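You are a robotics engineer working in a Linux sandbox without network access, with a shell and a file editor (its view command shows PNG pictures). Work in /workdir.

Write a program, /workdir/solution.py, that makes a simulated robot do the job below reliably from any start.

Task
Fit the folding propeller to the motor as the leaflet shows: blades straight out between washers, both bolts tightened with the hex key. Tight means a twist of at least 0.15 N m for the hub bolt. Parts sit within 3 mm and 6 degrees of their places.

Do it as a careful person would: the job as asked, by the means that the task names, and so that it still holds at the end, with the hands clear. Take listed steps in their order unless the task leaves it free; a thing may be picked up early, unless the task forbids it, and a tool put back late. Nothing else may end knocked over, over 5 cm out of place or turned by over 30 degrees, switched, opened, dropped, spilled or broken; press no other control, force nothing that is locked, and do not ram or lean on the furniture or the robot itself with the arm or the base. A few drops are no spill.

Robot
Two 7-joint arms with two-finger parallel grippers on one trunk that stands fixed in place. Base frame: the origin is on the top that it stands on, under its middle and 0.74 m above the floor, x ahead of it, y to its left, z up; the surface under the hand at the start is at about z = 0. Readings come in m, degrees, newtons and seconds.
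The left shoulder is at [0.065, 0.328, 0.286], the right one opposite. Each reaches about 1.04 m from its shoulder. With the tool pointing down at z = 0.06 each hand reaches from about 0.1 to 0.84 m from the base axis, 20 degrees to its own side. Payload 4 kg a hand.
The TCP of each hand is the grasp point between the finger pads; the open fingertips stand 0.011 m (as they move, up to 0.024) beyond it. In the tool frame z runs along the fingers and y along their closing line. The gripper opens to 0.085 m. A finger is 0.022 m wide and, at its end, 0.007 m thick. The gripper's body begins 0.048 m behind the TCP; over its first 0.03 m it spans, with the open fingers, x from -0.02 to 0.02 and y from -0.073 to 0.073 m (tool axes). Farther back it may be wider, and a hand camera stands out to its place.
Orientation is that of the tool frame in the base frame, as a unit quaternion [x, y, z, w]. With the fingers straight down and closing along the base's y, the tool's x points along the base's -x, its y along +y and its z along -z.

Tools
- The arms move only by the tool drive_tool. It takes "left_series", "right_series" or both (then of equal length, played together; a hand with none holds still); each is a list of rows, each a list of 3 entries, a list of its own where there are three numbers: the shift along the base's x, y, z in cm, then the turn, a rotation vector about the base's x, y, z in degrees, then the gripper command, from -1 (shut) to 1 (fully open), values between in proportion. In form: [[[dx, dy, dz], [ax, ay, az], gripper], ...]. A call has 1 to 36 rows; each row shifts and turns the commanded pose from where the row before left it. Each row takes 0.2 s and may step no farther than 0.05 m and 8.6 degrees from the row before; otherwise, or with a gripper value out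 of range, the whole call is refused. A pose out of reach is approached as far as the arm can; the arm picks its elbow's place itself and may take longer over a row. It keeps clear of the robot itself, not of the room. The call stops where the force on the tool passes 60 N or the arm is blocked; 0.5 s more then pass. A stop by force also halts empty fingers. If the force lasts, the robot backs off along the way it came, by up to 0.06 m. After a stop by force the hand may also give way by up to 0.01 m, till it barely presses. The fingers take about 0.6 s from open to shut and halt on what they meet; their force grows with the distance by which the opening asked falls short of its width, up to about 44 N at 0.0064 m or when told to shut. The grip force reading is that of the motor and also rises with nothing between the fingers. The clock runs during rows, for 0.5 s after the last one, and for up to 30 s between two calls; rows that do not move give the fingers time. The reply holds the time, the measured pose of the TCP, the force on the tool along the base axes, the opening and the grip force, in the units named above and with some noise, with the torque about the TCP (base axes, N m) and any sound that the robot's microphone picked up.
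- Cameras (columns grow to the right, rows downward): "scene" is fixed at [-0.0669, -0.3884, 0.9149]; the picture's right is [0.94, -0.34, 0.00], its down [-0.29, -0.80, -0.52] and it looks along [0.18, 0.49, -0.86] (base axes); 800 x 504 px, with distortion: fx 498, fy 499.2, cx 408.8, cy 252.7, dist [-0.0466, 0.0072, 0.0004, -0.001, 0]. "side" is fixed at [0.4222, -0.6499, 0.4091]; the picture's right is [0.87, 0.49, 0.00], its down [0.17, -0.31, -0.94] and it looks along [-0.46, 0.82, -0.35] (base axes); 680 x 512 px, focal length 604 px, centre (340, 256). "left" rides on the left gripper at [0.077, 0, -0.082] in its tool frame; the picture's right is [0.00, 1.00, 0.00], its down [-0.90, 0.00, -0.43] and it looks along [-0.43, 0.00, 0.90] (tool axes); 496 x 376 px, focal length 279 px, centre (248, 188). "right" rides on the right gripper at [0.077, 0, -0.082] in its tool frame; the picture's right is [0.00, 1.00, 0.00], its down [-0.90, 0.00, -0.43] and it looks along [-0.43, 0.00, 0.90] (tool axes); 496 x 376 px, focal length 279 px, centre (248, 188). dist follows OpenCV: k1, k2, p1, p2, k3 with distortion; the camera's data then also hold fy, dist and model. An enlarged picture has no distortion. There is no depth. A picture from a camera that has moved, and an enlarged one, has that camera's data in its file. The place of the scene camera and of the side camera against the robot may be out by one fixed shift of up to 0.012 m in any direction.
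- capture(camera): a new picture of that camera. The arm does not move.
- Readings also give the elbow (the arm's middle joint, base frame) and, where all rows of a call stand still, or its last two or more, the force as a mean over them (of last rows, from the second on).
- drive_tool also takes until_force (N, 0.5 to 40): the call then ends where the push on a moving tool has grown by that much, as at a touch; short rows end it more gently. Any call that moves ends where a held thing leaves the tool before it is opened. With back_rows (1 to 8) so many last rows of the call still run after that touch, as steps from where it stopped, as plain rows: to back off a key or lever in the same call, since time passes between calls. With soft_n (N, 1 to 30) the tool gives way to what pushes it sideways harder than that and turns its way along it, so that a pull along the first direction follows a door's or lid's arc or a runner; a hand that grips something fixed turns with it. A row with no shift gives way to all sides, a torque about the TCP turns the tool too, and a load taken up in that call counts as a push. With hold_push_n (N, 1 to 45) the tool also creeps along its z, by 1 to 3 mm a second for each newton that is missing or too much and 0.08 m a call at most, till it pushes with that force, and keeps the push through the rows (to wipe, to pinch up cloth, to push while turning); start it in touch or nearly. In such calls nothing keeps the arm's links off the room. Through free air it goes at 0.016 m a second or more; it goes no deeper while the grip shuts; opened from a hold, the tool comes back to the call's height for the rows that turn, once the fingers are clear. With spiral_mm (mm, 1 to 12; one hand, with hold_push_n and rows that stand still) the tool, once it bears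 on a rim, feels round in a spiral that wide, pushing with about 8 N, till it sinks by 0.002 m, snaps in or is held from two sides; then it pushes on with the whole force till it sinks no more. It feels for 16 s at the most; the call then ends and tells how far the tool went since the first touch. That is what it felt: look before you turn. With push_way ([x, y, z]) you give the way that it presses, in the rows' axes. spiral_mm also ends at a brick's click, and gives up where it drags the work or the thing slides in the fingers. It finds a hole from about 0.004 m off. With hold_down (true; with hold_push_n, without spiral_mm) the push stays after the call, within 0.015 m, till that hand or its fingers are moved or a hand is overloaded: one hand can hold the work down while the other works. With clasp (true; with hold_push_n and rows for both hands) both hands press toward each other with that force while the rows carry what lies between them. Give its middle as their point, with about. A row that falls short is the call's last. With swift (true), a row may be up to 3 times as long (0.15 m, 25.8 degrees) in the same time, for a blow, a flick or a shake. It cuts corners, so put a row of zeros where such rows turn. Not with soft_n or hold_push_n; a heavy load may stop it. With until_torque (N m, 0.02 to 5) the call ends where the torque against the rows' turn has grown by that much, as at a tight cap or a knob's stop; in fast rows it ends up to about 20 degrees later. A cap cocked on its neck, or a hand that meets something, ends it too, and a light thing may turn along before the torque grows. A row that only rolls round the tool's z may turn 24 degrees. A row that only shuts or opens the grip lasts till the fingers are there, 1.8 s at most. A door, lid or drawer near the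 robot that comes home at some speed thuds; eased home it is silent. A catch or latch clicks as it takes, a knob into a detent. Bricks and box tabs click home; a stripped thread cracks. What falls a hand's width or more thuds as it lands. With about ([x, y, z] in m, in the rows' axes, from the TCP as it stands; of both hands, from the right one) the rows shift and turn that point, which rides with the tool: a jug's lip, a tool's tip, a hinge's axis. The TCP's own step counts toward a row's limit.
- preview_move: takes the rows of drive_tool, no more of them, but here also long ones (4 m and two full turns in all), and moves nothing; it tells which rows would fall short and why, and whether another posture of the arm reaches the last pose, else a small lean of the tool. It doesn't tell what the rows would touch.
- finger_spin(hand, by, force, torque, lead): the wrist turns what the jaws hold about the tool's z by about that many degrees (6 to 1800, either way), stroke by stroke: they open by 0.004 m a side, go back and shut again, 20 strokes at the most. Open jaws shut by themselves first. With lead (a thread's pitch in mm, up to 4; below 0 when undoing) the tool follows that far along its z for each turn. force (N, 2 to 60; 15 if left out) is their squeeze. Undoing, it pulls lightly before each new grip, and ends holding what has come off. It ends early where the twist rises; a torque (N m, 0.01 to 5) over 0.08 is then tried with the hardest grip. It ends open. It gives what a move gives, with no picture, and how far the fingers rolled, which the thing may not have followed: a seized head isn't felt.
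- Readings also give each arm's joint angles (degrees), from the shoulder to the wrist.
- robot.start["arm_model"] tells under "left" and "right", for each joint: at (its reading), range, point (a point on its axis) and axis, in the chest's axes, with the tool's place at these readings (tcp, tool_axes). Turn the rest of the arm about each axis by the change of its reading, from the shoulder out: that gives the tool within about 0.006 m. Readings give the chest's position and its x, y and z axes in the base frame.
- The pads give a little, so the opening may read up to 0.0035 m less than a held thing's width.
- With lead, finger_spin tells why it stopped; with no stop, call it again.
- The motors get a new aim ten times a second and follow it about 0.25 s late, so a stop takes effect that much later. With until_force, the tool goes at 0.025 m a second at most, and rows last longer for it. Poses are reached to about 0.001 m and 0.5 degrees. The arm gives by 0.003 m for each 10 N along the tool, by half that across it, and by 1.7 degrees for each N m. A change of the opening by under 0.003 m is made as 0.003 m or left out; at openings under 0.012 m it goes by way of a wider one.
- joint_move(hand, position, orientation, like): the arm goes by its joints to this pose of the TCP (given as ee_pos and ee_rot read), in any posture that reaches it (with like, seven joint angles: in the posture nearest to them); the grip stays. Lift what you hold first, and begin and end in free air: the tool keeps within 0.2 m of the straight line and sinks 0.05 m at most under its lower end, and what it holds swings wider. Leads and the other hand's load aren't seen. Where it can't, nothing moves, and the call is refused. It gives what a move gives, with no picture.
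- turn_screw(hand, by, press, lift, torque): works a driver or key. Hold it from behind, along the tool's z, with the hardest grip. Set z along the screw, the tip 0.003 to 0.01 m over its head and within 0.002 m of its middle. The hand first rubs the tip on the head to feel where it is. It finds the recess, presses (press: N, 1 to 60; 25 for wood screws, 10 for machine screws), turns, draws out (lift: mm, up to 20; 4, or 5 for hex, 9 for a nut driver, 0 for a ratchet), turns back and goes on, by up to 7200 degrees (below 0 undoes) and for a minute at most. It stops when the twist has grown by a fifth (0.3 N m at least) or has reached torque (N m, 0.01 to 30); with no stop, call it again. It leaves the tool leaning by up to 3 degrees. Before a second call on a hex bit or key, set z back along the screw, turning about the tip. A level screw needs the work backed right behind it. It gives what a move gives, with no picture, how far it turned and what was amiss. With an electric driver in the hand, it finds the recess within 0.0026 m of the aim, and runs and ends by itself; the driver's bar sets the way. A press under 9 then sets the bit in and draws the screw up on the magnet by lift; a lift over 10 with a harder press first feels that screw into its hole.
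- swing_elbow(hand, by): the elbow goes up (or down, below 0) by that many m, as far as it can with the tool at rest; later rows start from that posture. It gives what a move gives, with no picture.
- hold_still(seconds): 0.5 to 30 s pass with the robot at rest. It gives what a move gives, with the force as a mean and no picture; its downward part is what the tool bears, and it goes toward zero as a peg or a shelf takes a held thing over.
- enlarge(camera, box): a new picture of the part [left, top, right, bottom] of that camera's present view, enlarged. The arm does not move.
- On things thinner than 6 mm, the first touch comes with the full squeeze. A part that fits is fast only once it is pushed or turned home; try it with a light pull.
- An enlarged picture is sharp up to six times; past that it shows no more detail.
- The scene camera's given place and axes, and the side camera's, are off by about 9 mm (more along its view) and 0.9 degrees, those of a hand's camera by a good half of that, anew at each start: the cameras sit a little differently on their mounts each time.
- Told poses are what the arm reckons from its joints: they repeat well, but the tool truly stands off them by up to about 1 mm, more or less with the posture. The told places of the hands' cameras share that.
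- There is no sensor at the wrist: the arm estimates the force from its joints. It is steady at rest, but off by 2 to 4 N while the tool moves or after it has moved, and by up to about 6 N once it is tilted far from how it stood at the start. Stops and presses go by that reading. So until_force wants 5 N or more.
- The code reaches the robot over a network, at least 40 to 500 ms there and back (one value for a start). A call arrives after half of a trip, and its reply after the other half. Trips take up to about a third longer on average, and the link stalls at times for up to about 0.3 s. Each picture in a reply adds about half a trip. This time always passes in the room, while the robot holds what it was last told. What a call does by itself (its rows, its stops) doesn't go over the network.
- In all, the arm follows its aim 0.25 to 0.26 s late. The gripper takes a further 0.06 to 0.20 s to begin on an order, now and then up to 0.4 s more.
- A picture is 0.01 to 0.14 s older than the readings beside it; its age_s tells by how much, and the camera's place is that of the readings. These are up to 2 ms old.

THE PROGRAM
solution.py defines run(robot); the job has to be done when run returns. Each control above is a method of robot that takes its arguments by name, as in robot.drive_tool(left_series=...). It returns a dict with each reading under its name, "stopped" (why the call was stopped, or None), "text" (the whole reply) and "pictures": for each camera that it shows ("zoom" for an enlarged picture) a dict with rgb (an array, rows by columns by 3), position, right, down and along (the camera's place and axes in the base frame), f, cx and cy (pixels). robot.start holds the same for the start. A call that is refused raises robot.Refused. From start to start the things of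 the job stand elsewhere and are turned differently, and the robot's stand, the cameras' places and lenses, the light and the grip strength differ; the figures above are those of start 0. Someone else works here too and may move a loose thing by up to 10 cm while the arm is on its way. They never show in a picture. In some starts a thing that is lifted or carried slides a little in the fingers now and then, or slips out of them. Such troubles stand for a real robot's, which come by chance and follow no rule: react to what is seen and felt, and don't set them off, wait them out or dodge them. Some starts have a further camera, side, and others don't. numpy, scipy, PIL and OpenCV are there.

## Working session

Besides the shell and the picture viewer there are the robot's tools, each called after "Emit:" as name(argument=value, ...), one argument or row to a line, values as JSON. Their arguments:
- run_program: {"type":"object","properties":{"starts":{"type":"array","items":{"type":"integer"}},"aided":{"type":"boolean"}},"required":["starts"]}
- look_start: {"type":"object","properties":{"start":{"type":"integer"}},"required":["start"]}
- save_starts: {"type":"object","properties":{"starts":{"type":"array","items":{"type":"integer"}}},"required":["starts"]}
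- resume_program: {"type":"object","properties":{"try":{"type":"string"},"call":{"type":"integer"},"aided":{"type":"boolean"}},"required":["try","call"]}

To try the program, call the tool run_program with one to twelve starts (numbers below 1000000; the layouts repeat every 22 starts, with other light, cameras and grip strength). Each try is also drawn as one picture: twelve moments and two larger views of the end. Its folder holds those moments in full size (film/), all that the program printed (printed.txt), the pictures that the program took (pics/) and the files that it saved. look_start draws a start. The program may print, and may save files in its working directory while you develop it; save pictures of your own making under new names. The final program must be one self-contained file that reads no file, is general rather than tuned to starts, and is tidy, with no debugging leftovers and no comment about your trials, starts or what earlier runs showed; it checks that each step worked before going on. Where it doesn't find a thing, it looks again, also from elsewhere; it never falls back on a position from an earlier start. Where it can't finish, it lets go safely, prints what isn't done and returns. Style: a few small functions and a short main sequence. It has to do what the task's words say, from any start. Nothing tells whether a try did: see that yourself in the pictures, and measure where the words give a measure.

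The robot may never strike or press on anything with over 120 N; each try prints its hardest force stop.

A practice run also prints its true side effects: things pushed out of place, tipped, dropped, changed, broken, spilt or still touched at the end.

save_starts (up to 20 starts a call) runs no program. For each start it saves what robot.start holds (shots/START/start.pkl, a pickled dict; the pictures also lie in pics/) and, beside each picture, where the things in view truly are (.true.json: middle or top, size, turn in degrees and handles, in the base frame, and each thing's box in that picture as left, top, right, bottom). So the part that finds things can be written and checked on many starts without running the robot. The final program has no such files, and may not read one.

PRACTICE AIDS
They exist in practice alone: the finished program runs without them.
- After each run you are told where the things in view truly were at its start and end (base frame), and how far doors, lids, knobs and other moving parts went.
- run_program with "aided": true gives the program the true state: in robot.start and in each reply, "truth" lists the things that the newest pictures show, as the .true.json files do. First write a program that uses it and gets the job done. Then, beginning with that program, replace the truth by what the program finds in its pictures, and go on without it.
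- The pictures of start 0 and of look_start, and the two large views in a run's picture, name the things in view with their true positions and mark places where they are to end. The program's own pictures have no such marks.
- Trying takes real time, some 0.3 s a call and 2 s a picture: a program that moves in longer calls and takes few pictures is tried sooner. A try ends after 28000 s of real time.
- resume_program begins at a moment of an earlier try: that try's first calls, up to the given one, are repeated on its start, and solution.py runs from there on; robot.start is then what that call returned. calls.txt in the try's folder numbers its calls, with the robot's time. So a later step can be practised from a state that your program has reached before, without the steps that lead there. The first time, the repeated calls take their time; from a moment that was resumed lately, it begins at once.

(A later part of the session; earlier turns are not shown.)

```bash
cd /workdir; sed -n 520,930p dev/sol.py
```

```text
    shares, masks = [], [view.cover(view.hand, 5) for view in views]
    for colour, marks in shape.paint:
        points = marks @ poses[:, :3, :3].transpose(0, 2, 1) + poses[:, None, :3, 3]
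        seen = np.array([view.shows(points, mask) for view, mask in zip(views, masks)])
        right = np.array([view.sample(view.colours[colour], view.project(points)) for view in views])
        shares.append((seen * right).sum((0, 2)) / np.maximum(seen.sum((0, 2)), 0.5 * len(marks)))
    return np.mean(shares, 0)


def best_painted(views, shape, poses, spread):
    """The pose near any of the given ones, within a step of about the spread, that agrees best with the colours."""
    for scale in (1, 0.5, 0.25, 0.1):
        best = np.array(poses)[np.argsort(agreement(views, shape, np.array(poses)))[-20:]]
        poses = [nudged(T, DICE.normal(0, scale, 6) * spread) for T in best for _ in range(20)] + list(best)
    scores = agreement(views, shape, np.array(poses))
    return scores.max(), poses[np.argmax(scores)]


# ---------------------------------------------------------------- arms

OPEN = 85.0
PARKED = np.array([32.0, -32, 95, 75, -25, 95, 0])      # upper arm leaning away from the work


def camera_pose(picture):
    T = np.eye(4)
    T[:3, :3] = Rotation.from_matrix(np.c_[picture["right"], picture["down"], picture["along"]]).as_matrix()
    T[:3, 3] = 1000 * np.asarray(picture["position"])
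    return T


class Chain:
    """Forward and inverse kinematics of one arm."""

    def __init__(self, start, side):
        model, chest = start["arm_model"][side], 1000 * np.array(start["chest position"])
        self.read_at, self.limits = np.array(model["at"]), np.array(model["range"])
        self.pivots = 1000 * np.array(model["point"]) + chest
        self.axes = np.array(model["axis"]) / norm(model["axis"], axis=1)[:, None]
        self.tool = pose(1000 * np.array(model["tcp"]) + chest,
                         Rotation.from_matrix(np.transpose(model["tool_axes"])).as_rotvec(degrees=True))
        (self.upright,), (pivots,), (axes,) = self.forward(np.zeros((1, 7)))
        self.senses = np.sign(axes.sum(1))
        self.shoulder = np.r_[pivots[0, :2], pivots[1, 2]]
        self.lengths = np.diff([*pivots[[1, 3, 5], 2], self.upright[2, 3]])

    def forward(self, postures):
        """Tool poses, joint places and joint axes for rows of joint angles."""
        T, pivots, axes = np.tile(np.eye(4), (len(postures), 1, 1)), [], []
        for pivot, axis, angles in zip(self.pivots, self.axes, (postures - self.read_at).T):
            pivots.append(T[:, :3, :3] @ pivot + T[:, :3, 3])
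            axes.append(T[:, :3, :3] @ axis)
            T[:, :3, :3] = T[:, :3, :3] @ rotations(axis, angles)
            T[:, :3, 3] = pivots[-1] - T[:, :3, :3] @ pivot
        return T @ self.tool, np.stack(pivots, 1), np.stack(axes, 1)

    def postures(self, T, swivels=np.arange(-75, 76, 15)):
        """Joint angles that reach T, for each elbow swivel and branch, or None beyond reach."""
        upper, fore, hand = self.lengths
        wrist = T[:3, 3] - hand * T[:3, 2] - self.shoulder
        line = wrist / norm(wrist)
        foot = (upper ** 2 - fore ** 2 + wrist @ wrist) / (2 * norm(wrist))
        if abs(foot) >= upper:
            return None
        up = np.array([-1e-3, 0, 1]) - line[2] * line
        elbow = foot * line + np.sqrt(upper ** 2 - foot ** 2) * rotations(line, swivels) @ (up / norm(up))
        y, z, rows = (0, 1, 0), (0, 0, 1), []
        for front in (1, -1):
            q1, q2 = heading(front * elbow.T), front * np.degrees(np.arccos((elbow[:, 2] / upper).clip(-1, 1)))
            R = rotations(z, q1) @ rotations(y, q2)
            forearm = np.einsum("nji,nj->in", R, wrist - elbow)
            q3, q4 = heading(forearm), np.degrees(np.arctan2(norm(forearm[:2], axis=0), forearm[2]))
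            W = (R @ rotations(z, q3) @ rotations(y, q4)).transpose(0, 2, 1) @ T[:3, :3] @ self.upright[:3, :3].T
            for bend in (1, -1):
                q6 = bend * np.degrees(np.arccos(W[:, 2, 2].clip(-1, 1)))
                rows.append(np.c_[q1, q2, q3, q4, heading(bend * W[:, :2, 2].T), q6,
                                  heading(bend * (W[:, 2, :2] * (-1, 1)).T)])
        return self.polished(np.vstack(rows) * self.senses, T)

    def polished(self, postures, T, steps=2):
        """Newton steps from postures that nearly reach the pose T, or each its own."""
        for _ in range(steps):
            tools, pivots, axes = self.forward(postures)
            turn = np.cross(tools[:, :3, :3], T[..., :3, :3], axis=-2).sum(2) / 2
            error = np.c_[(T[..., :3, 3] - tools[:, :3, 3]) / 300, turn]
            slope = np.dstack([np.cross(axes, tools[:, None, :3, 3] - pivots) / 300, axes])
            pull = np.linalg.solve(slope.transpose(0, 2, 1) @ slope + 1e-3 * np.eye(6), error[..., None])
            postures = postures + np.degrees(slope @ pull)[..., 0]
        return (postures + 180) % 360 - 180

    def slack(self, postures):
        """How far each posture is from the nearest end of a joint."""
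        return np.minimum(postures - self.limits[:, 0], self.limits[:, 1] - postures).min(-1)

    def column(self):
        """Balls for the base and shoulder, which never move."""
        x, y, z = self.shoulder
        return np.vstack([beads((x, y, 0), (x, y, z), 47), beads((x - 35, y, 20), (x - 35, y, 70), 33)])

    def links(self, pivots):
        """Balls for the upper arm (the first eight) and the forearm, for each set of joint places."""
        upper = np.linspace(pivots[:, 1], pivots[:, 3], 9, axis=1)[:, 1:]
        fore = np.linspace(pivots[:, 3], pivots[:, 5], 8, axis=1)[:, 1:]
        radii = np.r_[56, 52, 48, 48, 48, 48, 52, 60, 52, 46, 42, 42, 42, 44, 48]
        return np.dstack([np.hstack([upper, fore]), np.tile(radii, (len(pivots), 1))])

    def balls(self, posture):
        """Balls round the whole arm and its hand."""
        (tool,), pivots, _ = self.forward(posture[None])
        wrist, middle, tip = put(tool, [(0, 0, -self.lengths[2]), (25, 0, -130), (0, 0, -10)])
        return np.vstack([self.column(), self.links(pivots)[0], beads(wrist, middle, 50), beads(middle, tip, 85)])


class Arm:
    """One arm with its gripper and camera."""

    def __init__(self, robot, side):
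        self.robot, self.side, self.chain = robot, side, Chain(robot.start, side)
        self.grip = 1.0
        self.part, self.in_hand = None, None        # what it holds, and its pose in the tool's frame
        self.least_gap = 0.0                        # fingers closer than this have lost it
        self.greys = []                             # the tints of grey things in each of the camera's pictures
        self.note(robot.start)
        self.aim = self.tool                        # the commanded pose
        self.mount = inv(self.tool) @ camera_pose(robot.start["pictures"][side])

    @property
    def busy(self):
        return bool(np.abs(self.joints - PARKED).max() > 12)

    @property
    def held(self):
        """The pose of what the hand holds."""
        return self.tool @ self.in_hand

    def note(self, reply):
        def read(name):
            return np.array(reply[f"{self.side}_{name}"], float)

        self.tool = pose(1000 * read("ee_pos"), Rotation.from_quat(read("ee_rot")).as_rotvec(degrees=True))
        self.joints, self.gap = read("joint angles"), 1000 * read("finger_gap")
        self.force, self.moment = read("ft_force"), read("moment")

    def call(self, control, path=(), **arguments):
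        """Runs a control that commands the poses of a path. Gives why it was stopped, or None."""
        try:
            reply = getattr(self.robot, control)(**arguments)
        except self.robot.Refused as refusal:
            raise Refusal(f"the {self.side} arm refuses a move") from refusal
        self.note(reply)
        stopped, path = reply["stopped"], [self.aim, *path]
        self.aim = min(path, key=self.miss) if stopped else path[-1]
        if self.miss(self.aim) > 4 or stopped and "measured" in stopped:
            self.aim = self.tool
        if self.part:
            self.part.pose = self.held
            if self.gap < self.least_gap:
                lost, self.part = self.part, None
                raise Lost(lost)
        return stopped

    def miss(self, T):
        return norm(step_between(self.tool, T) * (1, 1, 1, 2, 2, 2))

    def drive(self, steps, **options):
        steps = np.array(steps, float)
        rows = [[(step[:3] / 10).tolist(), step[3:].tolist(), self.grip] for step in steps]
        path = accumulate(np.repeat(steps / 10, 10, axis=0), nudged, initial=self.aim)
        return self.call("drive_tool", path, **{f"{self.side}_series": rows}, **options)

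    def move(self, T, stride=12.0, **options):
        """Goes straight to the pose T, by at most stride mm in each row."""
        step = step_between(self.aim, T)
        count = min(36, int(max(norm(step[:3]) / stride, norm(step[3:]) / 5)) + 1)
        return self.drive([step / count] * count, **options)

    def bring(self, T, **options):
        """Takes what the hand holds straight to the pose T."""
        return self.move(T @ inv(self.in_hand), **options)

    def rise_to(self, z):
        self.move(at(z=max(0, z - self.aim[2, 3])) @ self.aim)

    def swing(self, posture):
        T = self.chain.forward(posture[None])[0][0]
        return self.call("joint_move", [T], hand=self.side, position=(T[:3, 3] / 1000).tolist(),
                         orientation=Rotation.from_matrix(T[:3, :3]).as_quat().tolist(), like=posture.tolist())

    def jaws(self, *gaps):
        """Opens or shuts the fingers to each of the gaps in turn."""
        rows = [[[0, 0, 0], [0, 0, 0], float(2 * gap / OPEN - 1)] for gap in gaps]
        if rows[-1][2] != self.grip:
            self.grip = rows[-1][2]
            self.call("drive_tool", **{f"{self.side}_series": rows})

    def view(self, picture):
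        view = View(picture, self.tool @ self.mount)
        view.hand = [put(self.tool, solid) for solid in finger_solids(self.gap)]
        return view

    def snap(self):
        view = self.view(self.robot.capture(camera=self.side)["pictures"][self.side])
        if (grey := view.colours["grey"] > 0).any():
            self.greys.append(np.percentile(tints(view.rgb)[grey], 35, axis=0))
        return view

    def zoom(self, points, margin, shape=None):
        """An enlarged picture of what lies within a margin of one or more points, made plain for the shape that is sought."""
        whole, points = self.wide_view, np.reshape(points, (-1, 3))
        whole.camera = self.tool @ self.mount
        pixels = whole.project(points)
        share = (np.ptp(pixels, axis=0) + 2 * margin * whole.scale(points.mean(0))) / whole.size
        half = whole.size / 2 * np.clip(share.max(), 0.17, 0.99)
        middle = np.clip((pixels.min(0) + pixels.max(0)) / 2, half, whole.size - half)
        box = np.r_[middle - half, middle + half].round().astype(int).tolist()
        picture = self.robot.enlarge(camera=self.side, box=box)["pictures"]["zoom"]
        if shape is WASHER:
            picture = {**picture, "rgb": cream_first(picture["rgb"], np.median(self.greys, 0))}
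        return self.view(picture)

    def calibrate(self):
        """Finds how the camera really sits on the hand, from how it sees the finger pads."""
        self.wide_view, told = self.snap(), self.mount[:3, :3]
        for gap in (66, 58, 74, 66):
            self.jaws(gap)
            self.call("hold_still", seconds=0.5)
            view = self.zoom(self.tool[:3, 3], gap / 2 + 12)
            view.hand = []
            guesses = [at(*view.camera[:3, 2] * depth) @ self.tool for depth in range(-16, 17, 2)]
            fit = match(view, pad_marks(self.gap), guesses, 20, (4, 4, 4, 0.7, 0.7, 0.7))
            self.mount = inv(fit.pose) @ view.camera
            if fit.quality > 0.85:
                return
            self.mount[:3, :3] = told
        raise Trouble(f"the {self.side} camera does not show the fingers clearly")


# ---------------------------------------------------------------- room

FAR = 25.0                  # clearances beyond this are all alike
SELF_MARGIN = 13.0          # what the robot keeps between its own parts
ZONE = (-220.0, 560.0)      # the arms stay between these x
HEADROOM = 135.0            # upper arms and forearms stay above all that lies on the table


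class Thing:
    """A shape at a pose."""

    def __init__(self, shape, T):
        self.shape, self.pose = shape, T
        self.step = None        # the step that has brought it to its seat
        self.face_up = True     # None while it is not known
        self.firm = False       # a bolt that has borne the whole twist
        self.tight = False      # one that is also down on the plate

    def solids(self):
        return self.shape.placed(self.pose)

    def middle(self):
        return put(self.pose, self.shape.points.mean(0))

    def is_fallen(self):
        return self.shape in LYING and slant(self.pose) > 30

    def balls(self, margin):
        points = put(self.pose, self.shape.points)
        return np.c_[points, np.full(len(points), margin + 10 * (self.shape is LEAFLET))]


class Room:
    """The arms, and all that is known to stand round them."""

    def __init__(self, robot):
        self.arms = [Arm(robot, "left"), Arm(robot, "right")]
        self.things = []
        self.table = None           # the corners of the top
        self.unknown = 285.0        # things not yet found may stand this high
        self.key_seat = None        # how the key stood in the tray at first
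        self.misses = []            # the stops at which a hand has failed to take a part or to set it down
        self.finds = []             # the places at which a search has ended
        self.setbacks = 0           # failures since the last step that worked

    def every(self, shape):
        return [thing for thing in self.things if thing.shape is shape]

    def the(self, shape):
        return self.every(shape)[0]

    def other(self, arm):
        return self.arms[arm is self.arms[0]]

    def lacks(self, shape):
        return len(self.every(shape)) < COUNT[shape]

    def add(self, shape, poses):
        """Takes in new things at these poses, till none of that shape is lacking."""
        poses = iter(poses)
        while self.lacks(shape) and (T := next(poses, None)) is not None:
            thing = Thing(shape, T)
            if all(norm(thing.middle() - known.middle()) > 12 for known in self.every(shape)):
                self.things.append(thing)

    def lies_open(self, thing):
        """Whether no other part is over a thing's middle."""
        offsets = np.vstack([other.balls(0)[:, :3] for other in self.things if other not in (thing, self.the(RIG))]) - thing.middle()
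        return not ((norm(offsets[:, :2], axis=1) < 10) & (offsets[:, 2] > 0)).any()

    def is_under_blade(self, thing):
        """Whether a thing would meet a blade if it were lifted."""
        points, blades = thing.balls(0), np.vstack([blade.balls(0) for blade in self.every(BLADE)])
        return cdist(points[:, :2], blades[blades[:, 2] > points[:, 2].max() + 5, :2]).min(initial=FAR) < 6

    def misses_at(self, thing):
        return len([miss for miss in self.misses if distance(miss.pose, thing.pose) < 15])

    def finds_at(self, T):
        return len([find for find in self.finds if distance(find, T) < 10])

    def solids(self, but=None):
        return [solid for thing in self.things if thing is not but for solid in thing.solids()]

    def room_round(self, thing, poses):
        """For each pose of a thing, how far it is, seen from above, from all others and from the table's edge."""
        def cells(points):
            return (points[..., :2] / 2 + 600).clip(0, 1199).astype(int)

        table = heights([np.c_[self.table[:, 0], np.ones(len(self.table))]], cells, (1200, 1200))
        bare = table * (heights(self.solids(but=thing) + self.robot_solids(), cells, (1200, 1200)) == 0)
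        spread = 2 * cv2.distanceTransform(bare.astype(np.uint8), cv2.DIST_L2, 3)
        return np.array([spread.T[tuple(cells(put(T, thing.shape.points[::9])).T)].min() for T in poses])

    def from_edge(self, point):
        """How far a point is inside the edge of the table."""
        return cv2.pointPolygonTest(self.table, (float(point[0]), float(point[1])), True)

    def on_table(self, point, margin=-10.0):
        return self.from_edge(point) > margin

    def robot_solids(self):
        """The parts of the robot that stand on the table."""
        columns = [rod(52, 0, 330, *arm.chain.shoulder[:2]) for arm in self.arms]
        return columns + [rod(52, 0, 45), block((-120, 67), (-32, 32), (85, 112)), rod(40, 0, 90)]


def box_clearance(T, boxes, balls, floor):
    """How far boxes in the frame T are from the balls and from a level floor. A gap to the floor is sure, and counts more."""
    lowest = (put(T, boxes[:, :3])[:, 2] - boxes[:, 3:6] @ abs(T[2, :3]) - boxes[:, 6]).min()
    balls = balls[balls[:, 2] + balls[:, 3] > lowest - FAR]
    local, sizes = (balls[:, :3] - T[:3, 3]) @ T[:3, :3], boxes[:, 3:6] + boxes[:, 6:]
    room = balls[:, 3:] + FAR
    near = ((local > (boxes[:, :3] - sizes).min(0) - room) & (local < (boxes[:, :3] + sizes).max(0) + room)).all(1)
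    return min(max(lowest - floor, 5 * (lowest - floor)), (box_distance(local[near], boxes) - balls[near, 3]).min(initial=FAR))


class Space:
    """The free space round one arm, with the other arm in a given posture."""

    def __init__(self, room, arm, margin=0.0, other=PARKED, without=None):
        self.room, self.arm, self.floor = room, arm, room.unknown if margin else 0.0
        self.known = {}     # stops that have been worked out
        robot = np.vstack([MAST, room.other(arm).chain.balls(other)]) + (0, 0, 0, SELF_MARGIN)
        things = [thing.balls(margin) for thing in room.things if thing is not without]
        self.column = arm.chain.column() + (0, 0, 0, SELF_MARGIN)
        self.balls = np.vstack([robot, self.column, *things])
        self.tall = np.vstack([robot, *(thing.balls(12) for thing in room.every(LEAFLET))])

    def for_hand(self, T, boxes):
        x = put(T, boxes[:, :3])[:, 0]
        return min(box_clearance(T, boxes, self.balls, self.floor), x.min() - 40 - ZONE[0], ZONE[1] - 40 - x.max())

    def for_links(self, postures, boxes):
        """For each posture, the clearance of the upper arm and the forearm."""
        tools, pivots, _ = self.arm.chain.forward(postures)
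        links = self.arm.chain.links(pivots)
        middles, radii = links[..., :3], links[..., 3]

        def to_balls(balls):
            return (cdist(middles.reshape(-1, 3), balls[:, :3]) - balls[:, 3]).min(1).reshape(radii.shape)

        upper = (middles[:, :8] - tools[:, None, :3, 3]) @ tools[:, :3, :3]
        to_hand = box_distance(upper.reshape(-1, 3), boxes).reshape(-1, 8) - SELF_MARGIN
        x, z = middles[..., 0], middles[..., 2]
        around = np.minimum.reduce([to_balls(self.tall), x - ZONE[0], ZONE[1] - x, z - HEADROOM])
        return np.hstack([around - radii, to_hand - radii[:, :8], (to_balls(self.column) - radii)[:, 8:]]).min(1)

    def clearances(self, postures):
        """Yields, for each posture, the least clearance of the arm, its hand and what it holds."""
        arm, boxes = self.arm, hand_boxes(self.arm.gap)
        tools, pivots, _ = arm.chain.forward(postures)
        for T, links, *gaps in zip(tools, arm.chain.links(pivots), self.for_links(postures, boxes), arm.chain.slack(postures)):
            if arm.part:
                balls = np.vstack([self.balls, links + (0, 0, 0, SELF_MARGIN)])
                gaps += [box_clearance(T @ arm.in_hand, arm.part.shape.boxes, balls, self.floor),
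                         (self.room.from_edge(T[:, 3]) - 90) / 3]
            yield min(self.for_hand(T, boxes), *gaps)


# ---------------------------------------------------------------- planning

RISE = 60.0         # each pick and each placing begins this far above its pose
LOOKING = 46.0      # there the fingers open this wide, for the camera to see between them
TILTS = (0, 15, 25, 35, 45, -15, -30)
STEEP = (45, 50, 55)        # the tilts for a part that is to be turned over
TIP_IN_SIGHT = ((0, -15), (-10, -15), (-8, -8), (0, -25))       # place along the key's handle, and tilt

# in_hand: the part's pose in the tool's frame; drop: how far above its seat the part is let go;
# delve: how much further the fingertips feel for the ground, where the part is too thin to be caught above it
Grasp = namedtuple("Grasp", "in_hand width opening drop merit delve", defaults=[0])
Stop = namedtuple("Stop", "merit arm grasp pose posture")       # pose: the part's, turned as the hand meets it
Move = namedtuple("Move", "merit first second")                 # the stops at which a part is picked and set down
```

```bash
cd /workdir; sed -n 930,1330p dev/sol.py
```

```text
def finest(options):
    """The option of the highest merit, or None."""
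    return max(filter(None, options), key=lambda option: option[0], default=None)


def grasp(point, yaw, tilt, sink, width, merit=0.0, spare=12.0, drop=0.0, inward=None, part=at()):
    """Fingers either side of a point. Their lowest corner is sink below it, and inward from it along their tips."""
    sine, cosine = abs(np.sin(np.radians(tilt))), np.cos(np.radians(tilt))
    inward = inward or min(11.0, 0.5 * sink / max(sine, 1e-6))
    contact = (np.sign(tilt) * (inward - 11), 0, finger_reach(width) - (sink - inward * sine) / cosine)
    tool = at(*point, yaw) @ pointing_down(tilt) @ at(*np.negative(contact))
    merit -= abs(tilt - 25) / 8 + 4 * (tilt < 0) + max(10 - spare, 0) / 2
    return Grasp(inv(tool) @ part, width, width + spare, drop, merit)


def raising_grasps(height, yaw, width):
    """Slanted grasps of a bolt or the key, at a height on it, that clear the ground both while it lies and when it stands."""
    for tilt, spare in product((45, 50, 55, 60, -30, -35, -40, -45), (10, 6)):
        inward, merit = 22 - 5 / np.cos(np.radians(tilt)), -abs(abs(tilt - 10) - 45) / 3
        yield grasp((0, 0, height), yaw, tilt, inward * abs(np.sin(np.radians(tilt))), width, merit, spare, 1.5, inward)


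def shifting_grasps():
    """Grasps of a lying bolt: across its head, end to end, and across its shank."""
    for way, tilt, spare in product((0, 180), (*TILTS, 55), (10, 6)):
        inward = np.clip(90 / (abs(tilt) + 1), 3, 11)
        for skew in (0, -25, 25):
            yield grasp((6, 0, 13), way + skew, tilt, 11, 13, -abs(skew) / 4, spare + abs(skew) / 12, 0, inward, BOLT_LYING)
        yield grasp((0, 0, 13), way + 90, tilt, 11.5, BOLT_LONG, -2, spare, 0, inward, BOLT_LYING)
        if tilt == 0:
            yield grasp((-10.5, 0, 10.5), way, tilt, 8.5, 8, -2, spare, part=BOLT_LYING)


def grasps(shape, start, goal):
    """The ways to hold a part that is to go from one pose to another."""
    if shape is WASHER:
        on_peg = abs(start[2, 3] - PEGS[0][2, 3]) < 1 or slant(start) > 10
        return ([grasp((0, 0, WASHER_THICK), 0, tilt, 4.5, 30, drop=3) for tilt in TILTS if on_peg] +
                [grasp((0, 0, WASHER_THICK), 0, tilt, 1.9, 30, 2 * (tilt == 0) - 2, 7, 3, 0.5)._replace(delve=6)
                 for tilt in (0, 25, 35, 45, -30)])
    if shape is BLADE:
        if slant(goal) > 90:
            return [grasp((0, 0, ROOT_THICK), 180, tilt, 7, 32) for tilt in STEEP]
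        by_root = [grasp((0, 0, ROOT_THICK), way + skew, tilt, 6, 32, -abs(skew) / 10, spare)
                   for way, skew, tilt, spare in product((0, 180), (0, -20, 20), TILTS, (12, 6))]
        return by_root + [grasp((x, 0, 6), way, tilt, 12, 41, -2, drop=8)
                          for way, tilt, x in product((0, 180), TILTS, (75, 110)) if goal[2, 3] == 0]
    if shape is PLATE and slant(goal) > 90:
        return [grasp((-22, 0, PLATE_THICK), 180, tilt, 6.5, 34) for tilt in STEEP]
    if shape is PLATE:
        return [grasp((x, 0, PLATE_THICK), 0, tilt, 5, 34, -abs(x) / 8, spare)
                for x, tilt, spare in product((0, -18, 18), TILTS, (12, 6))]
    if slant(start) < 30 and shape is BOLT:
        return [grasp((0, 0, BOLT_LONG), 0, tilt, 7, 13) for tilt in TILTS]
    if slant(start) < 30:
        return [grasp((x, 0, KEY_LONG), 0, tilt, 20, 18, x / 5) for x, tilt in TIP_IN_SIGHT]
    if slant(goal) < 30:
        return list(raising_grasps(SHANK + 1.5, 0, 13) if shape is BOLT else raising_grasps(66, 90, 6.5))
    if shape is BOLT:
        return list(shifting_grasps())
    by_shaft = [grasp((x, 0, 10), way, tilt, 8, 6.5, x / 10, part=KEY_LYING) for x, way, tilt in product((-5, -35), (0, 180), TILTS)]
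    return by_shaft + [grasp((28, y, 18), way, tilt, 12, 18, -3, part=KEY_LYING)
                       for y, way, tilt in product((-22, 22), (90, 270), (*TILTS, -45))]


def effort(a, b):
    """What it takes from a merit to go from one posture to another."""
    return np.abs(a - b) @ (1, 1, 1, 1, 1, 1, 0.3) / 60


def postures_for(space, poses, gap):
    """The postures at poses[0] from which the hand can pass through all the poses, each after its merit.

    A merit is 0 at best. After setbacks, chance has a say in it, so that the next plan is another one.
    """
    chain, boxes = space.arm.chain, hand_boxes(gap)
    clearance = 9.0
    for T in poses[::-1]:
        clearance = min(clearance, space.for_hand(T, boxes) if T[2, 2] < 0 else 0)
        if clearance < 0.5:
            return []
    sequence = [chain.postures(T) for T in poses]
    if any(postures is None for postures in sequence):
        return []
    slack = np.min([chain.slack(postures) for postures in sequence], 0)
    jump = np.abs(np.diff(sequence, axis=0)).max((0, 2), initial=0)
    rows = np.flatnonzero((slack > 4) & (jump < 45))
    if len(rows) == 0:
        return []
    links = np.min([space.for_links(postures[rows], boxes) for postures in (sequence[0], sequence[-1])], 0)
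    elbow = chain.forward(sequence[0])[1][:, 3, 2]
    merits = np.minimum(slack[rows] - 20, 0) / 4 + np.minimum(links - FAR, 0) / 5 + (elbow[rows] - elbow.max()) / 40
    merits += np.sqrt(clearance) - 3 - 3 * (sequence[0][rows, 5] < 0) - 3 * (sequence[0][rows, 1] < 0)
    return list(zip(merits[links >= 2] - space.room.setbacks * DICE.random(), sequence[0][rows[links >= 2]]))


def way_on(shape, T, grip):
    """Where the hand can't just let go of a part at the pose T and rise: its poses before it opens, and after."""
    tool = T @ inv(grip.in_hand)
    if shape is BLADE and slant(T) > 90:        # the blade swings down about its tip, turning between the fingers
        swung = [T @ at(BLADE_LONG) @ pose(turn=(0, angle, 0)) @ at(-BLADE_LONG) for angle in (11, 22, 33, 44)]
        return [at(*(S - T)[:3, 3]) @ tool for S in swung], []
    if shape is KEY and slant(T) < 30 and grip.width < 10:      # the fingers are under its handle
        return [], [tool @ at(z=-back) for back in (35, 70)]
    return [], []


def stops_at(space, shape, T, grip):
    """Ways for a hand to meet a part at the pose T with this grasp. Those near one that has failed rank low."""
    def strain(turned):
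        wrist = put(turned @ inv(grip.in_hand), (0, 0, -space.arm.chain.lengths[2]))
        return abs(norm(wrist - space.arm.chain.shoulder) - 420) + DICE.normal(0, 20 * space.room.setbacks)

    def by_turn():
        turns, askew = [T @ at(yaw=spin) for spin in shape.spins], 0.13 if shape.spins is ROUND else 0.7
        failed = [miss.pose @ inv(miss.grasp.in_hand) for miss in space.room.misses]
        for turned in sorted((S for S in turns if abs(S[2, :3] @ grip.in_hand[1, :3]) < askew), key=strain):
            tools = [at(z=z) @ turned @ inv(grip.in_hand) for z in (RISE, RISE / 2, 0)]
            found = postures_for(space, sum(way_on(shape, turned, grip), tools), grip.opening)
            if found and space.for_hand(tools[0], hand_boxes(LOOKING)) > 0:
                doubt = 4 * sum(norm(step_between(tools[-1], S)) < 20 for S in failed)
                yield [Stop(merit + grip.merit - doubt, space.arm, grip, turned, posture) for merit, posture in found]
                if max(merit for merit, _ in found) - doubt > -1.5:
                    return

    case = (T.tobytes(), grip.in_hand.tobytes(), grip.opening)
    if case not in space.known:
        space.known[case] = sum(islice(by_turn(), 6), [])
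    return space.known[case]


def best_move(spaces, shape, start, goal):
    """The best move of a part from one pose to another, by either arm, or None."""
    best, choices = None, product(spaces, grasps(shape, start, goal))
    for space, grip in sorted(choices, key=lambda choice: (-choice[1].merit, -choice[0].arm.busy)):
        if best and 2 * grip.merit < best.merit + 6:
            break
        firsts = stops_at(space, shape, start, grip)
        for second in firsts and stops_at(space, shape, at(z=grip.drop) @ goal, grip):
            merits = [first.merit for first in firsts] - effort(np.array([first.posture for first in firsts]), second.posture)
            best = finest([best, Move(merits.max() + second.merit, firsts[merits.argmax()], second)])
    return best


def resting_places(room, thing):
    """Free places on the table where a part can be put down to be taken anew, the near and roomy ones first."""
    places = [at(*DICE.uniform((40, -850, 0, 0), (400, 850, 0, 360))) @ LYING.get(thing.shape, at()) for _ in range(6000)]
    places = [T for T in places if 40 < put(T, thing.shape.points[-1])[0] < 400]
    rooms, corners = room.room_round(thing, places), thing.shape.points[::40]
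    merits = [min(free, 60) - distance(T, thing.pose) / 15 + DICE.normal(0, 15) for T, free in zip(places, rooms)]
    return [places[i] for i in np.argsort(merits)[::-1] if rooms[i] > 20 and min(map(room.from_edge, put(places[i], corners))) > 45][:60]


def on_end(shape, place):
    """The pose in which a blade or the plate stands on its end, past the upright, and will fall on a place turned over."""
    T = place @ at(shape.points[:, 0].max()) @ pose(turn=(0, 68, 0)) @ at(-shape.points[:, 0].max()) @ pose(turn=(180, 0, 0))
    return at(z=-put(T, shape.points)[:, 2].min()) @ T


def plan_move(room, thing, goals):
    """A move that takes a part to the first of the goals that it can, or else to a place on the way. Or None."""
    def to_goal(start):
        return next(filter(None, (best_move(spaces, thing.shape, start, goal) for goal in goals)), None)

    spaces, relays = [Space(room, arm, without=thing) for arm in room.arms], []
    direct, upright = to_goal(thing.pose), thing.shape in LYING and not thing.is_fallen()
    if upright or direct and (room.misses_at(thing) < 2 or DICE.random() < 0.3):
        return direct
    for place in resting_places(room, thing):
        there = best_move(spaces, thing.shape, thing.pose, place)
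        if onward := there and to_goal(place):
            relays.append(there._replace(merit=there.merit + onward.merit))
        if len(relays) == 4:
            break
    return finest(relays) or direct


def open_shifts(room, thing):
    """The shifts by which a part can be dragged without meeting anything, those that end in the open first."""
    points = put(thing.pose, thing.shape.points)
    balls = np.vstack([MAST, *(arm.chain.column() for arm in room.arms), *(t.balls(0) for t in room.things if t is not thing)])
    heights_over = balls[:, 2] - points[:, 2].min()
    low, high = balls[(heights_over > 1) & (heights_over - balls[:, 3] < np.ptp(points[:, 2]) + 5)], balls[heights_over > 15]

    def gap(shift, some):
        return (cdist(points[::5, :2] + shift[:2], some[:, :2]) - some[:, 3]).min(initial=150)

    shifts = [shift for shift in np.vstack([circle(length, 0, corners=16) for length in (25, 60)])
              if min(map(room.from_edge, points[::9] + shift)) > min(35, *map(room.from_edge, points[::9]))
              and min(gap(share * shift, low) for share in np.linspace(0.1, 1, 10)) > min(gap(0 * shift, low), 4) - 1]
    return sorted(shifts, key=lambda shift: DICE.normal(0, 3 * room.setbacks) - gap(shift, high))


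def plan_drag(room, thing):
    """An arm, its posture, the pose in which its shut fingertips press on a part, and the shift that frees the part.

    The hand goes in by the way on which it comes out, so that it can reach under a blade.
    """
    top = thing.middle() * (1, 1, 0) + (0, 0, put(thing.pose, thing.shape.points)[:, 2].max())
    tools = [inv(grasp(top, yaw, tilt, 0, 0).in_hand) for yaw, tilt in product(ROUND, (0, 20, 35, 45, 55))]
    tools += [at(*-13 * tool[:2, 2]) @ tool for tool in tools if thing.shape is WASHER]         # on its near edge
    spaces = [Space(room, arm, without=thing) for arm in room.arms]
    ways = [(space, tool) for space, tool in product(spaces, tools) if postures_for(space, [tool], 0)]
    for shift in open_shifts(room, thing):
        path = np.array([at(*shift[:2] * share, z) for share, z in ((1, RISE), (1, 25), (1, 0), (0.5, 0), (0, 6), (0, 0))])
        if best := finest((merit, space.arm, posture, tool, shift)
                          for space, tool in ways for merit, posture in postures_for(space, path @ tool, 0)):
            return best[1:]
    raise Lost(thing)       # it may not be there at all


def plan_swing(room, blade, goal):
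    """An arm, its posture, and the tool poses in which it lifts a blade over its rest's lip and turns it about its post."""
    askew = heading((inv(goal) @ blade.pose)[:, 0])
    start = at(*(goal - blade.pose)[:3, 3]) @ blade.pose
    lift = 0 if any(bolt.firm for bolt in room.every(BOLT)) else 3.5
    raised = [goal @ at(yaw=yaw) @ pose(turn=(0, -lift, 0)) for yaw in np.linspace(askew, 0, int(abs(askew) / 6) + 2)]
    spaces, options = [Space(room, arm, without=blade) for arm in room.arms], []
    for space, (x, chord), way, tilt in product(spaces, ((75, 41), (115, 41), (180, 31)), (0, 180), TILTS):
        grip = grasp((x, 0, 6), way, tilt, 15, chord)
        tools = [T @ inv(grip.in_hand) for T in (at(z=RISE) @ start, start, *raised, goal, at(z=RISE) @ goal)]
        options += [(merit + grip.merit, space.arm, posture, tools) for merit, posture in postures_for(space, tools, 60)]
    if not options:
        raise Trouble("neither arm can get at a blade")
    return finest(options)[1:]


def steadied(arm, postures, rows):
    """Postures near the given ones in which the held part's pose has these third rows: its slant and its height."""
    held = arm.chain.forward(postures)[0] @ arm.in_hand
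    up = (held[:, :3, :3] @ rows[:, :3, None])[..., 0]
    axes = np.cross(up, (0, 0, 1)) + 1e-9
    lean = np.arctan2(norm(axes, axis=1), up[:, 2]) / norm(axes, axis=1)
    held[:, :3, :3], held[:, 2, 3] = Rotation.from_rotvec(axes * lean[:, None]).as_matrix() @ held[:, :3, :3], rows[:, 3]
    return arm.chain.polished(postures, held @ inv(arm.in_hand), 4)


def leg(arm, a, b, steady):
    """Postures from a to b, straight in the joints or, if steady, evenly in the held part's slant and height."""
    postures = np.linspace(a, b, int(np.abs(b - a) @ (9, 9, 7, 7, 5, 5, 3) / 15) + 2)
    if not steady:
        return postures
    first, last = arm.chain.forward(np.array([a, b]))[0] @ arm.in_hand
    return steadied(arm, postures, np.linspace(first[2], last[2], len(postures)))


def route(space, start, goal, steady, spare):
    """Legs that lead from one posture to another, or None. Only near an end may they have less clearance than is to spare."""
    def free(a, b):
        postures = leg(arm, a, b, steady)
        needs = (at_ends + 0.15 * cdist(postures, [start, goal]) - 0.5).min(1).clip(max=spare)
        return np.abs(np.diff(postures, axis=0)).max() < 12 and all(map(np.greater, space.clearances(postures), needs))

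    def shortened(path):
        reach = next((i for i in range(len(path) - 1, 1, -1) if free(path[0], path[i])), 1)
        return [leg(arm, path[0], path[reach], steady)] + (shortened(path[reach:]) if reach + 1 < len(path) else [])

    arm, trees = space.arm, [[[start]], [[goal]]]       # each tree a list of paths from its root
    at_ends = list(space.clearances(np.array([start, goal])))
    for attempt in range(300 if steady else 600):
        grown, other = trees[attempt % 2], trees[1 - attempt % 2]
        path = grown[0]
        if attempt:
            aim = start + DICE.random() * (goal - start) + DICE.normal(0, 15 + attempt / 12, 7)
            path = min(grown, key=lambda p: norm(p[-1] - aim))
            aim = path[-1] + (aim - path[-1]) * min(1, DICE.uniform(15, 60) / norm(aim - path[-1]))
            if steady:
                row = (arm.chain.forward(grown[0][0][None])[0] @ arm.in_hand)[:, 2]
                aim = steadied(arm, aim[None], row + (0, 0, 0, DICE.uniform(0, 30 + attempt)))[0]
            if not free(path[-1], aim):
                continue
            path = path + [aim]
            grown.append(path)
        back = min(other, key=lambda p: norm(p[-1] - path[-1]))
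        if free(path[-1], back[-1]):
            whole = path + back[::-1]
            return shortened(whole[::-1] if attempt % 2 else whole)
    return None


def waypoints(chain, postures):
    """Those postures of a leg between which the joints can go straight, and the tool does nearly so."""
    tools, direct = (chain.forward(p)[0] for p in (postures, np.linspace(postures[0], postures[-1], len(postures))))
    half = len(postures) // 2
    stray = (norm(direct - tools, axis=1) @ (50, 50, 50, 1)).max()
    bulge = norm(direct[half, :3, 3] - direct[[0, -1], :3, 3].mean(0))
    if half < 2 or stray < 18 and bulge < 35 and np.abs(postures[-1] - postures[0]).max() < 130:
        return [postures[-1]]
    return waypoints(chain, postures[:half + 1]) + waypoints(chain, postures[half:])


def travel(room, arm, goal):
    """Takes an arm to a posture, after parking the other one. What it holds is carried level where that can be."""
    other = room.other(arm)
    if goal is not PARKED and other.busy:
        travel(room, other, PARKED)
    for spare in (0, 5, 10, 15):        # a way that the robot refuses has passed too close to itself
        space = Space(room, arm, 15, other.joints, arm.part)
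        legs = arm.part and route(space, arm.joints, goal, True, spare) or route(space, arm.joints, goal, False, spare)
        if not legs:
            break
        with suppress(Refusal):
            for posture in [posture for postures in legs for posture in waypoints(arm.chain, postures)]:
                if arm.swing(posture):
                    raise Bump(f"the {arm.side} arm was stopped on its way")
            return
    raise Trouble(f"the {arm.side} arm finds no free way")


# ---------------------------------------------------------------- finding

LOOKOUTS = [[(190, 620, 480), (190, 130, 480)],       # for the left arm
            [(290, 760, 450), (300, 330, 480), (60, 560, 500), (70, 110, 520)]]
SURE = 0.62                             # a sighting that is as sure as this is believed at once
FLAT = (6, 6, 0.2, 0.05, 0.05, 4)       # the doubt in the pose of a thing that lies on a known level


def lookout(room, arm, place):
    """The best posture that has the arm's camera look down from a place, between its merit and the arm. Or None."""
    space, options = Space(room, arm, 15), []
    for yaw, lean in product(range(0, 360, 45), (0, -12)):
        bonus = 3 * arm.busy + lean / 4 - 6 * np.sqrt(np.sin(np.radians(yaw / 2)))
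        found = postures_for(space, [at(*place, yaw) @ pointing_down(25.6 + lean) @ at(*-arm.mount[:3, 3])], OPEN)
        options += [(merit + bonus - effort(posture, arm.joints) / 2, posture, arm) for merit, posture in found]
    return finest(options)


def outlooks(room, near=None):
    """Takes a camera to one lookout after another, first to those round a place. Yields its arm at each."""
    close = [] if near is None else [(room.arms, at(*near[:2]) @ (*p, 1)) for p in ((0, 0, 300), *circle(120, 320, corners=4))]
    far = [([arm], np.multiply(place, (1, side, 1)))
           for places in LOOKOUTS for arm, side in zip(room.arms, (1, -1)) for place in places]
    for arms, place in close + far:
        if found := finest(lookout(room, arm, place[:3]) for arm in arms):
            _, posture, arm = found
            with suppress(Trouble):
                arm.jaws(OPEN)
                travel(room, arm, posture)
                yield arm


def masked(room, view, solids=()):
    view.hand += [*room.robot_solids(), *solids]
    return view


def doubt_in(shape, T):
    """The doubt in the pose of a thing at rest. Its height and slant are known if it is level, or was seen from all sides."""
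    level = any(abs(slant(T) - slant(S)) < 0.4 for S in (at(), BOLT_LYING, BOLT_TIPPED, KEY_LYING, KEY_UPENDED))
    turn = 4 if shape.spins is not ROUND else 10 if slant(T) > 30 and shape is BOLT else 0.01
    return (6, 6, *(FLAT[2:5] if level else (0.6, 0.4, 0.4) if shape in RESTS else (2, 4, 4)), turn)


def laid_out(view, shape, poses, pixel, solids):
    """The poses on the bare table, each shifted so that the pixel shows the thing's middle.

    They rest on the solids there, but not on those that stand higher over them than a step.
    """
    level, middle, found = view.sample(view.cover(solids, 0), pixel[None, None].round()).item(), shape.points.mean(0), {}
    for T, step in product(poses, (2, 14)):
        S = at(z=level) @ T
        for _ in range(2):
            ceiling = put(S, shape.points)[:, 2].min() + step
            S = at(*(view.ground(pixel, put(S, middle)[2]) - put(T, middle))[:2]) @ T
            S = rested(put(S, shape.points), [solid for solid in solids if solid[:, 2].max() < ceiling]) @ S
        found[S.round(2).tobytes()] = S
    return list(found.values())


def blobs(room, view, shape):
    """The middles of the patches of a shape's first colour that are as large as a fingernail and not accounted for."""
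    colour, marks = shape.paint[0]
    windings = [rig.solids()[1] for rig in room.every(RIG) if colour == "orange"]
    known = view.cover(windings + [solid for thing in room.every(shape) for solid in thing.solids()])
    _, _, stats, middles = cv2.connectedComponentsWithStats((view.colours[colour] * (known == 0)).astype(np.uint8))
    for pixel, area in zip(middles[1:], stats[1:, 4]):
        place = view.ground(pixel, marks[0, 2])
        if 150 < area / view.scale(place) ** 2 < 4000 and room.on_table(place):
            yield pixel


def painted_things(room, views, shape):
    """The poses at which the views show a painted shape standing on the table, the clearest first."""
    turns, mark, fits = np.array([at(z=TRAY_TOP * (shape is KEY), yaw=yaw) for yaw in range(0, 360, 3)]), shape.paint[0][1].mean(0), []
    for view, pixel in [(view, pixel) for view in views for pixel in blobs(room, view, shape)]:
        poses = at(*view.ground(pixel, put(turns[0], mark)[2])[:2]) @ turns @ at(*-mark[:2])
        if agreement(views, shape, poses).max() > 0.65:
            score, T = best_painted(views, shape, poses, (3, 3, 0, 0, 0, 1))
            fit = max((match(view, shape, [T], 5, FLAT) for view in views), key=lambda fit: fit.quality * min(fit.seen, 100))
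            if score > 0.75 and fit.quality > 0.6:
                fits.append((score + fit.quality, fit.pose))
    return [T for _, T in sorted(fits, key=lambda fit: -fit[0])]


def joint_fit(views, shape, T, doubt=(5, 5, 5, 10, 10, 4)):
    return refine([(view, view.cover(view.hand)) for view in views], shape, T, doubt)


def best_lean(views, shape, T):
```

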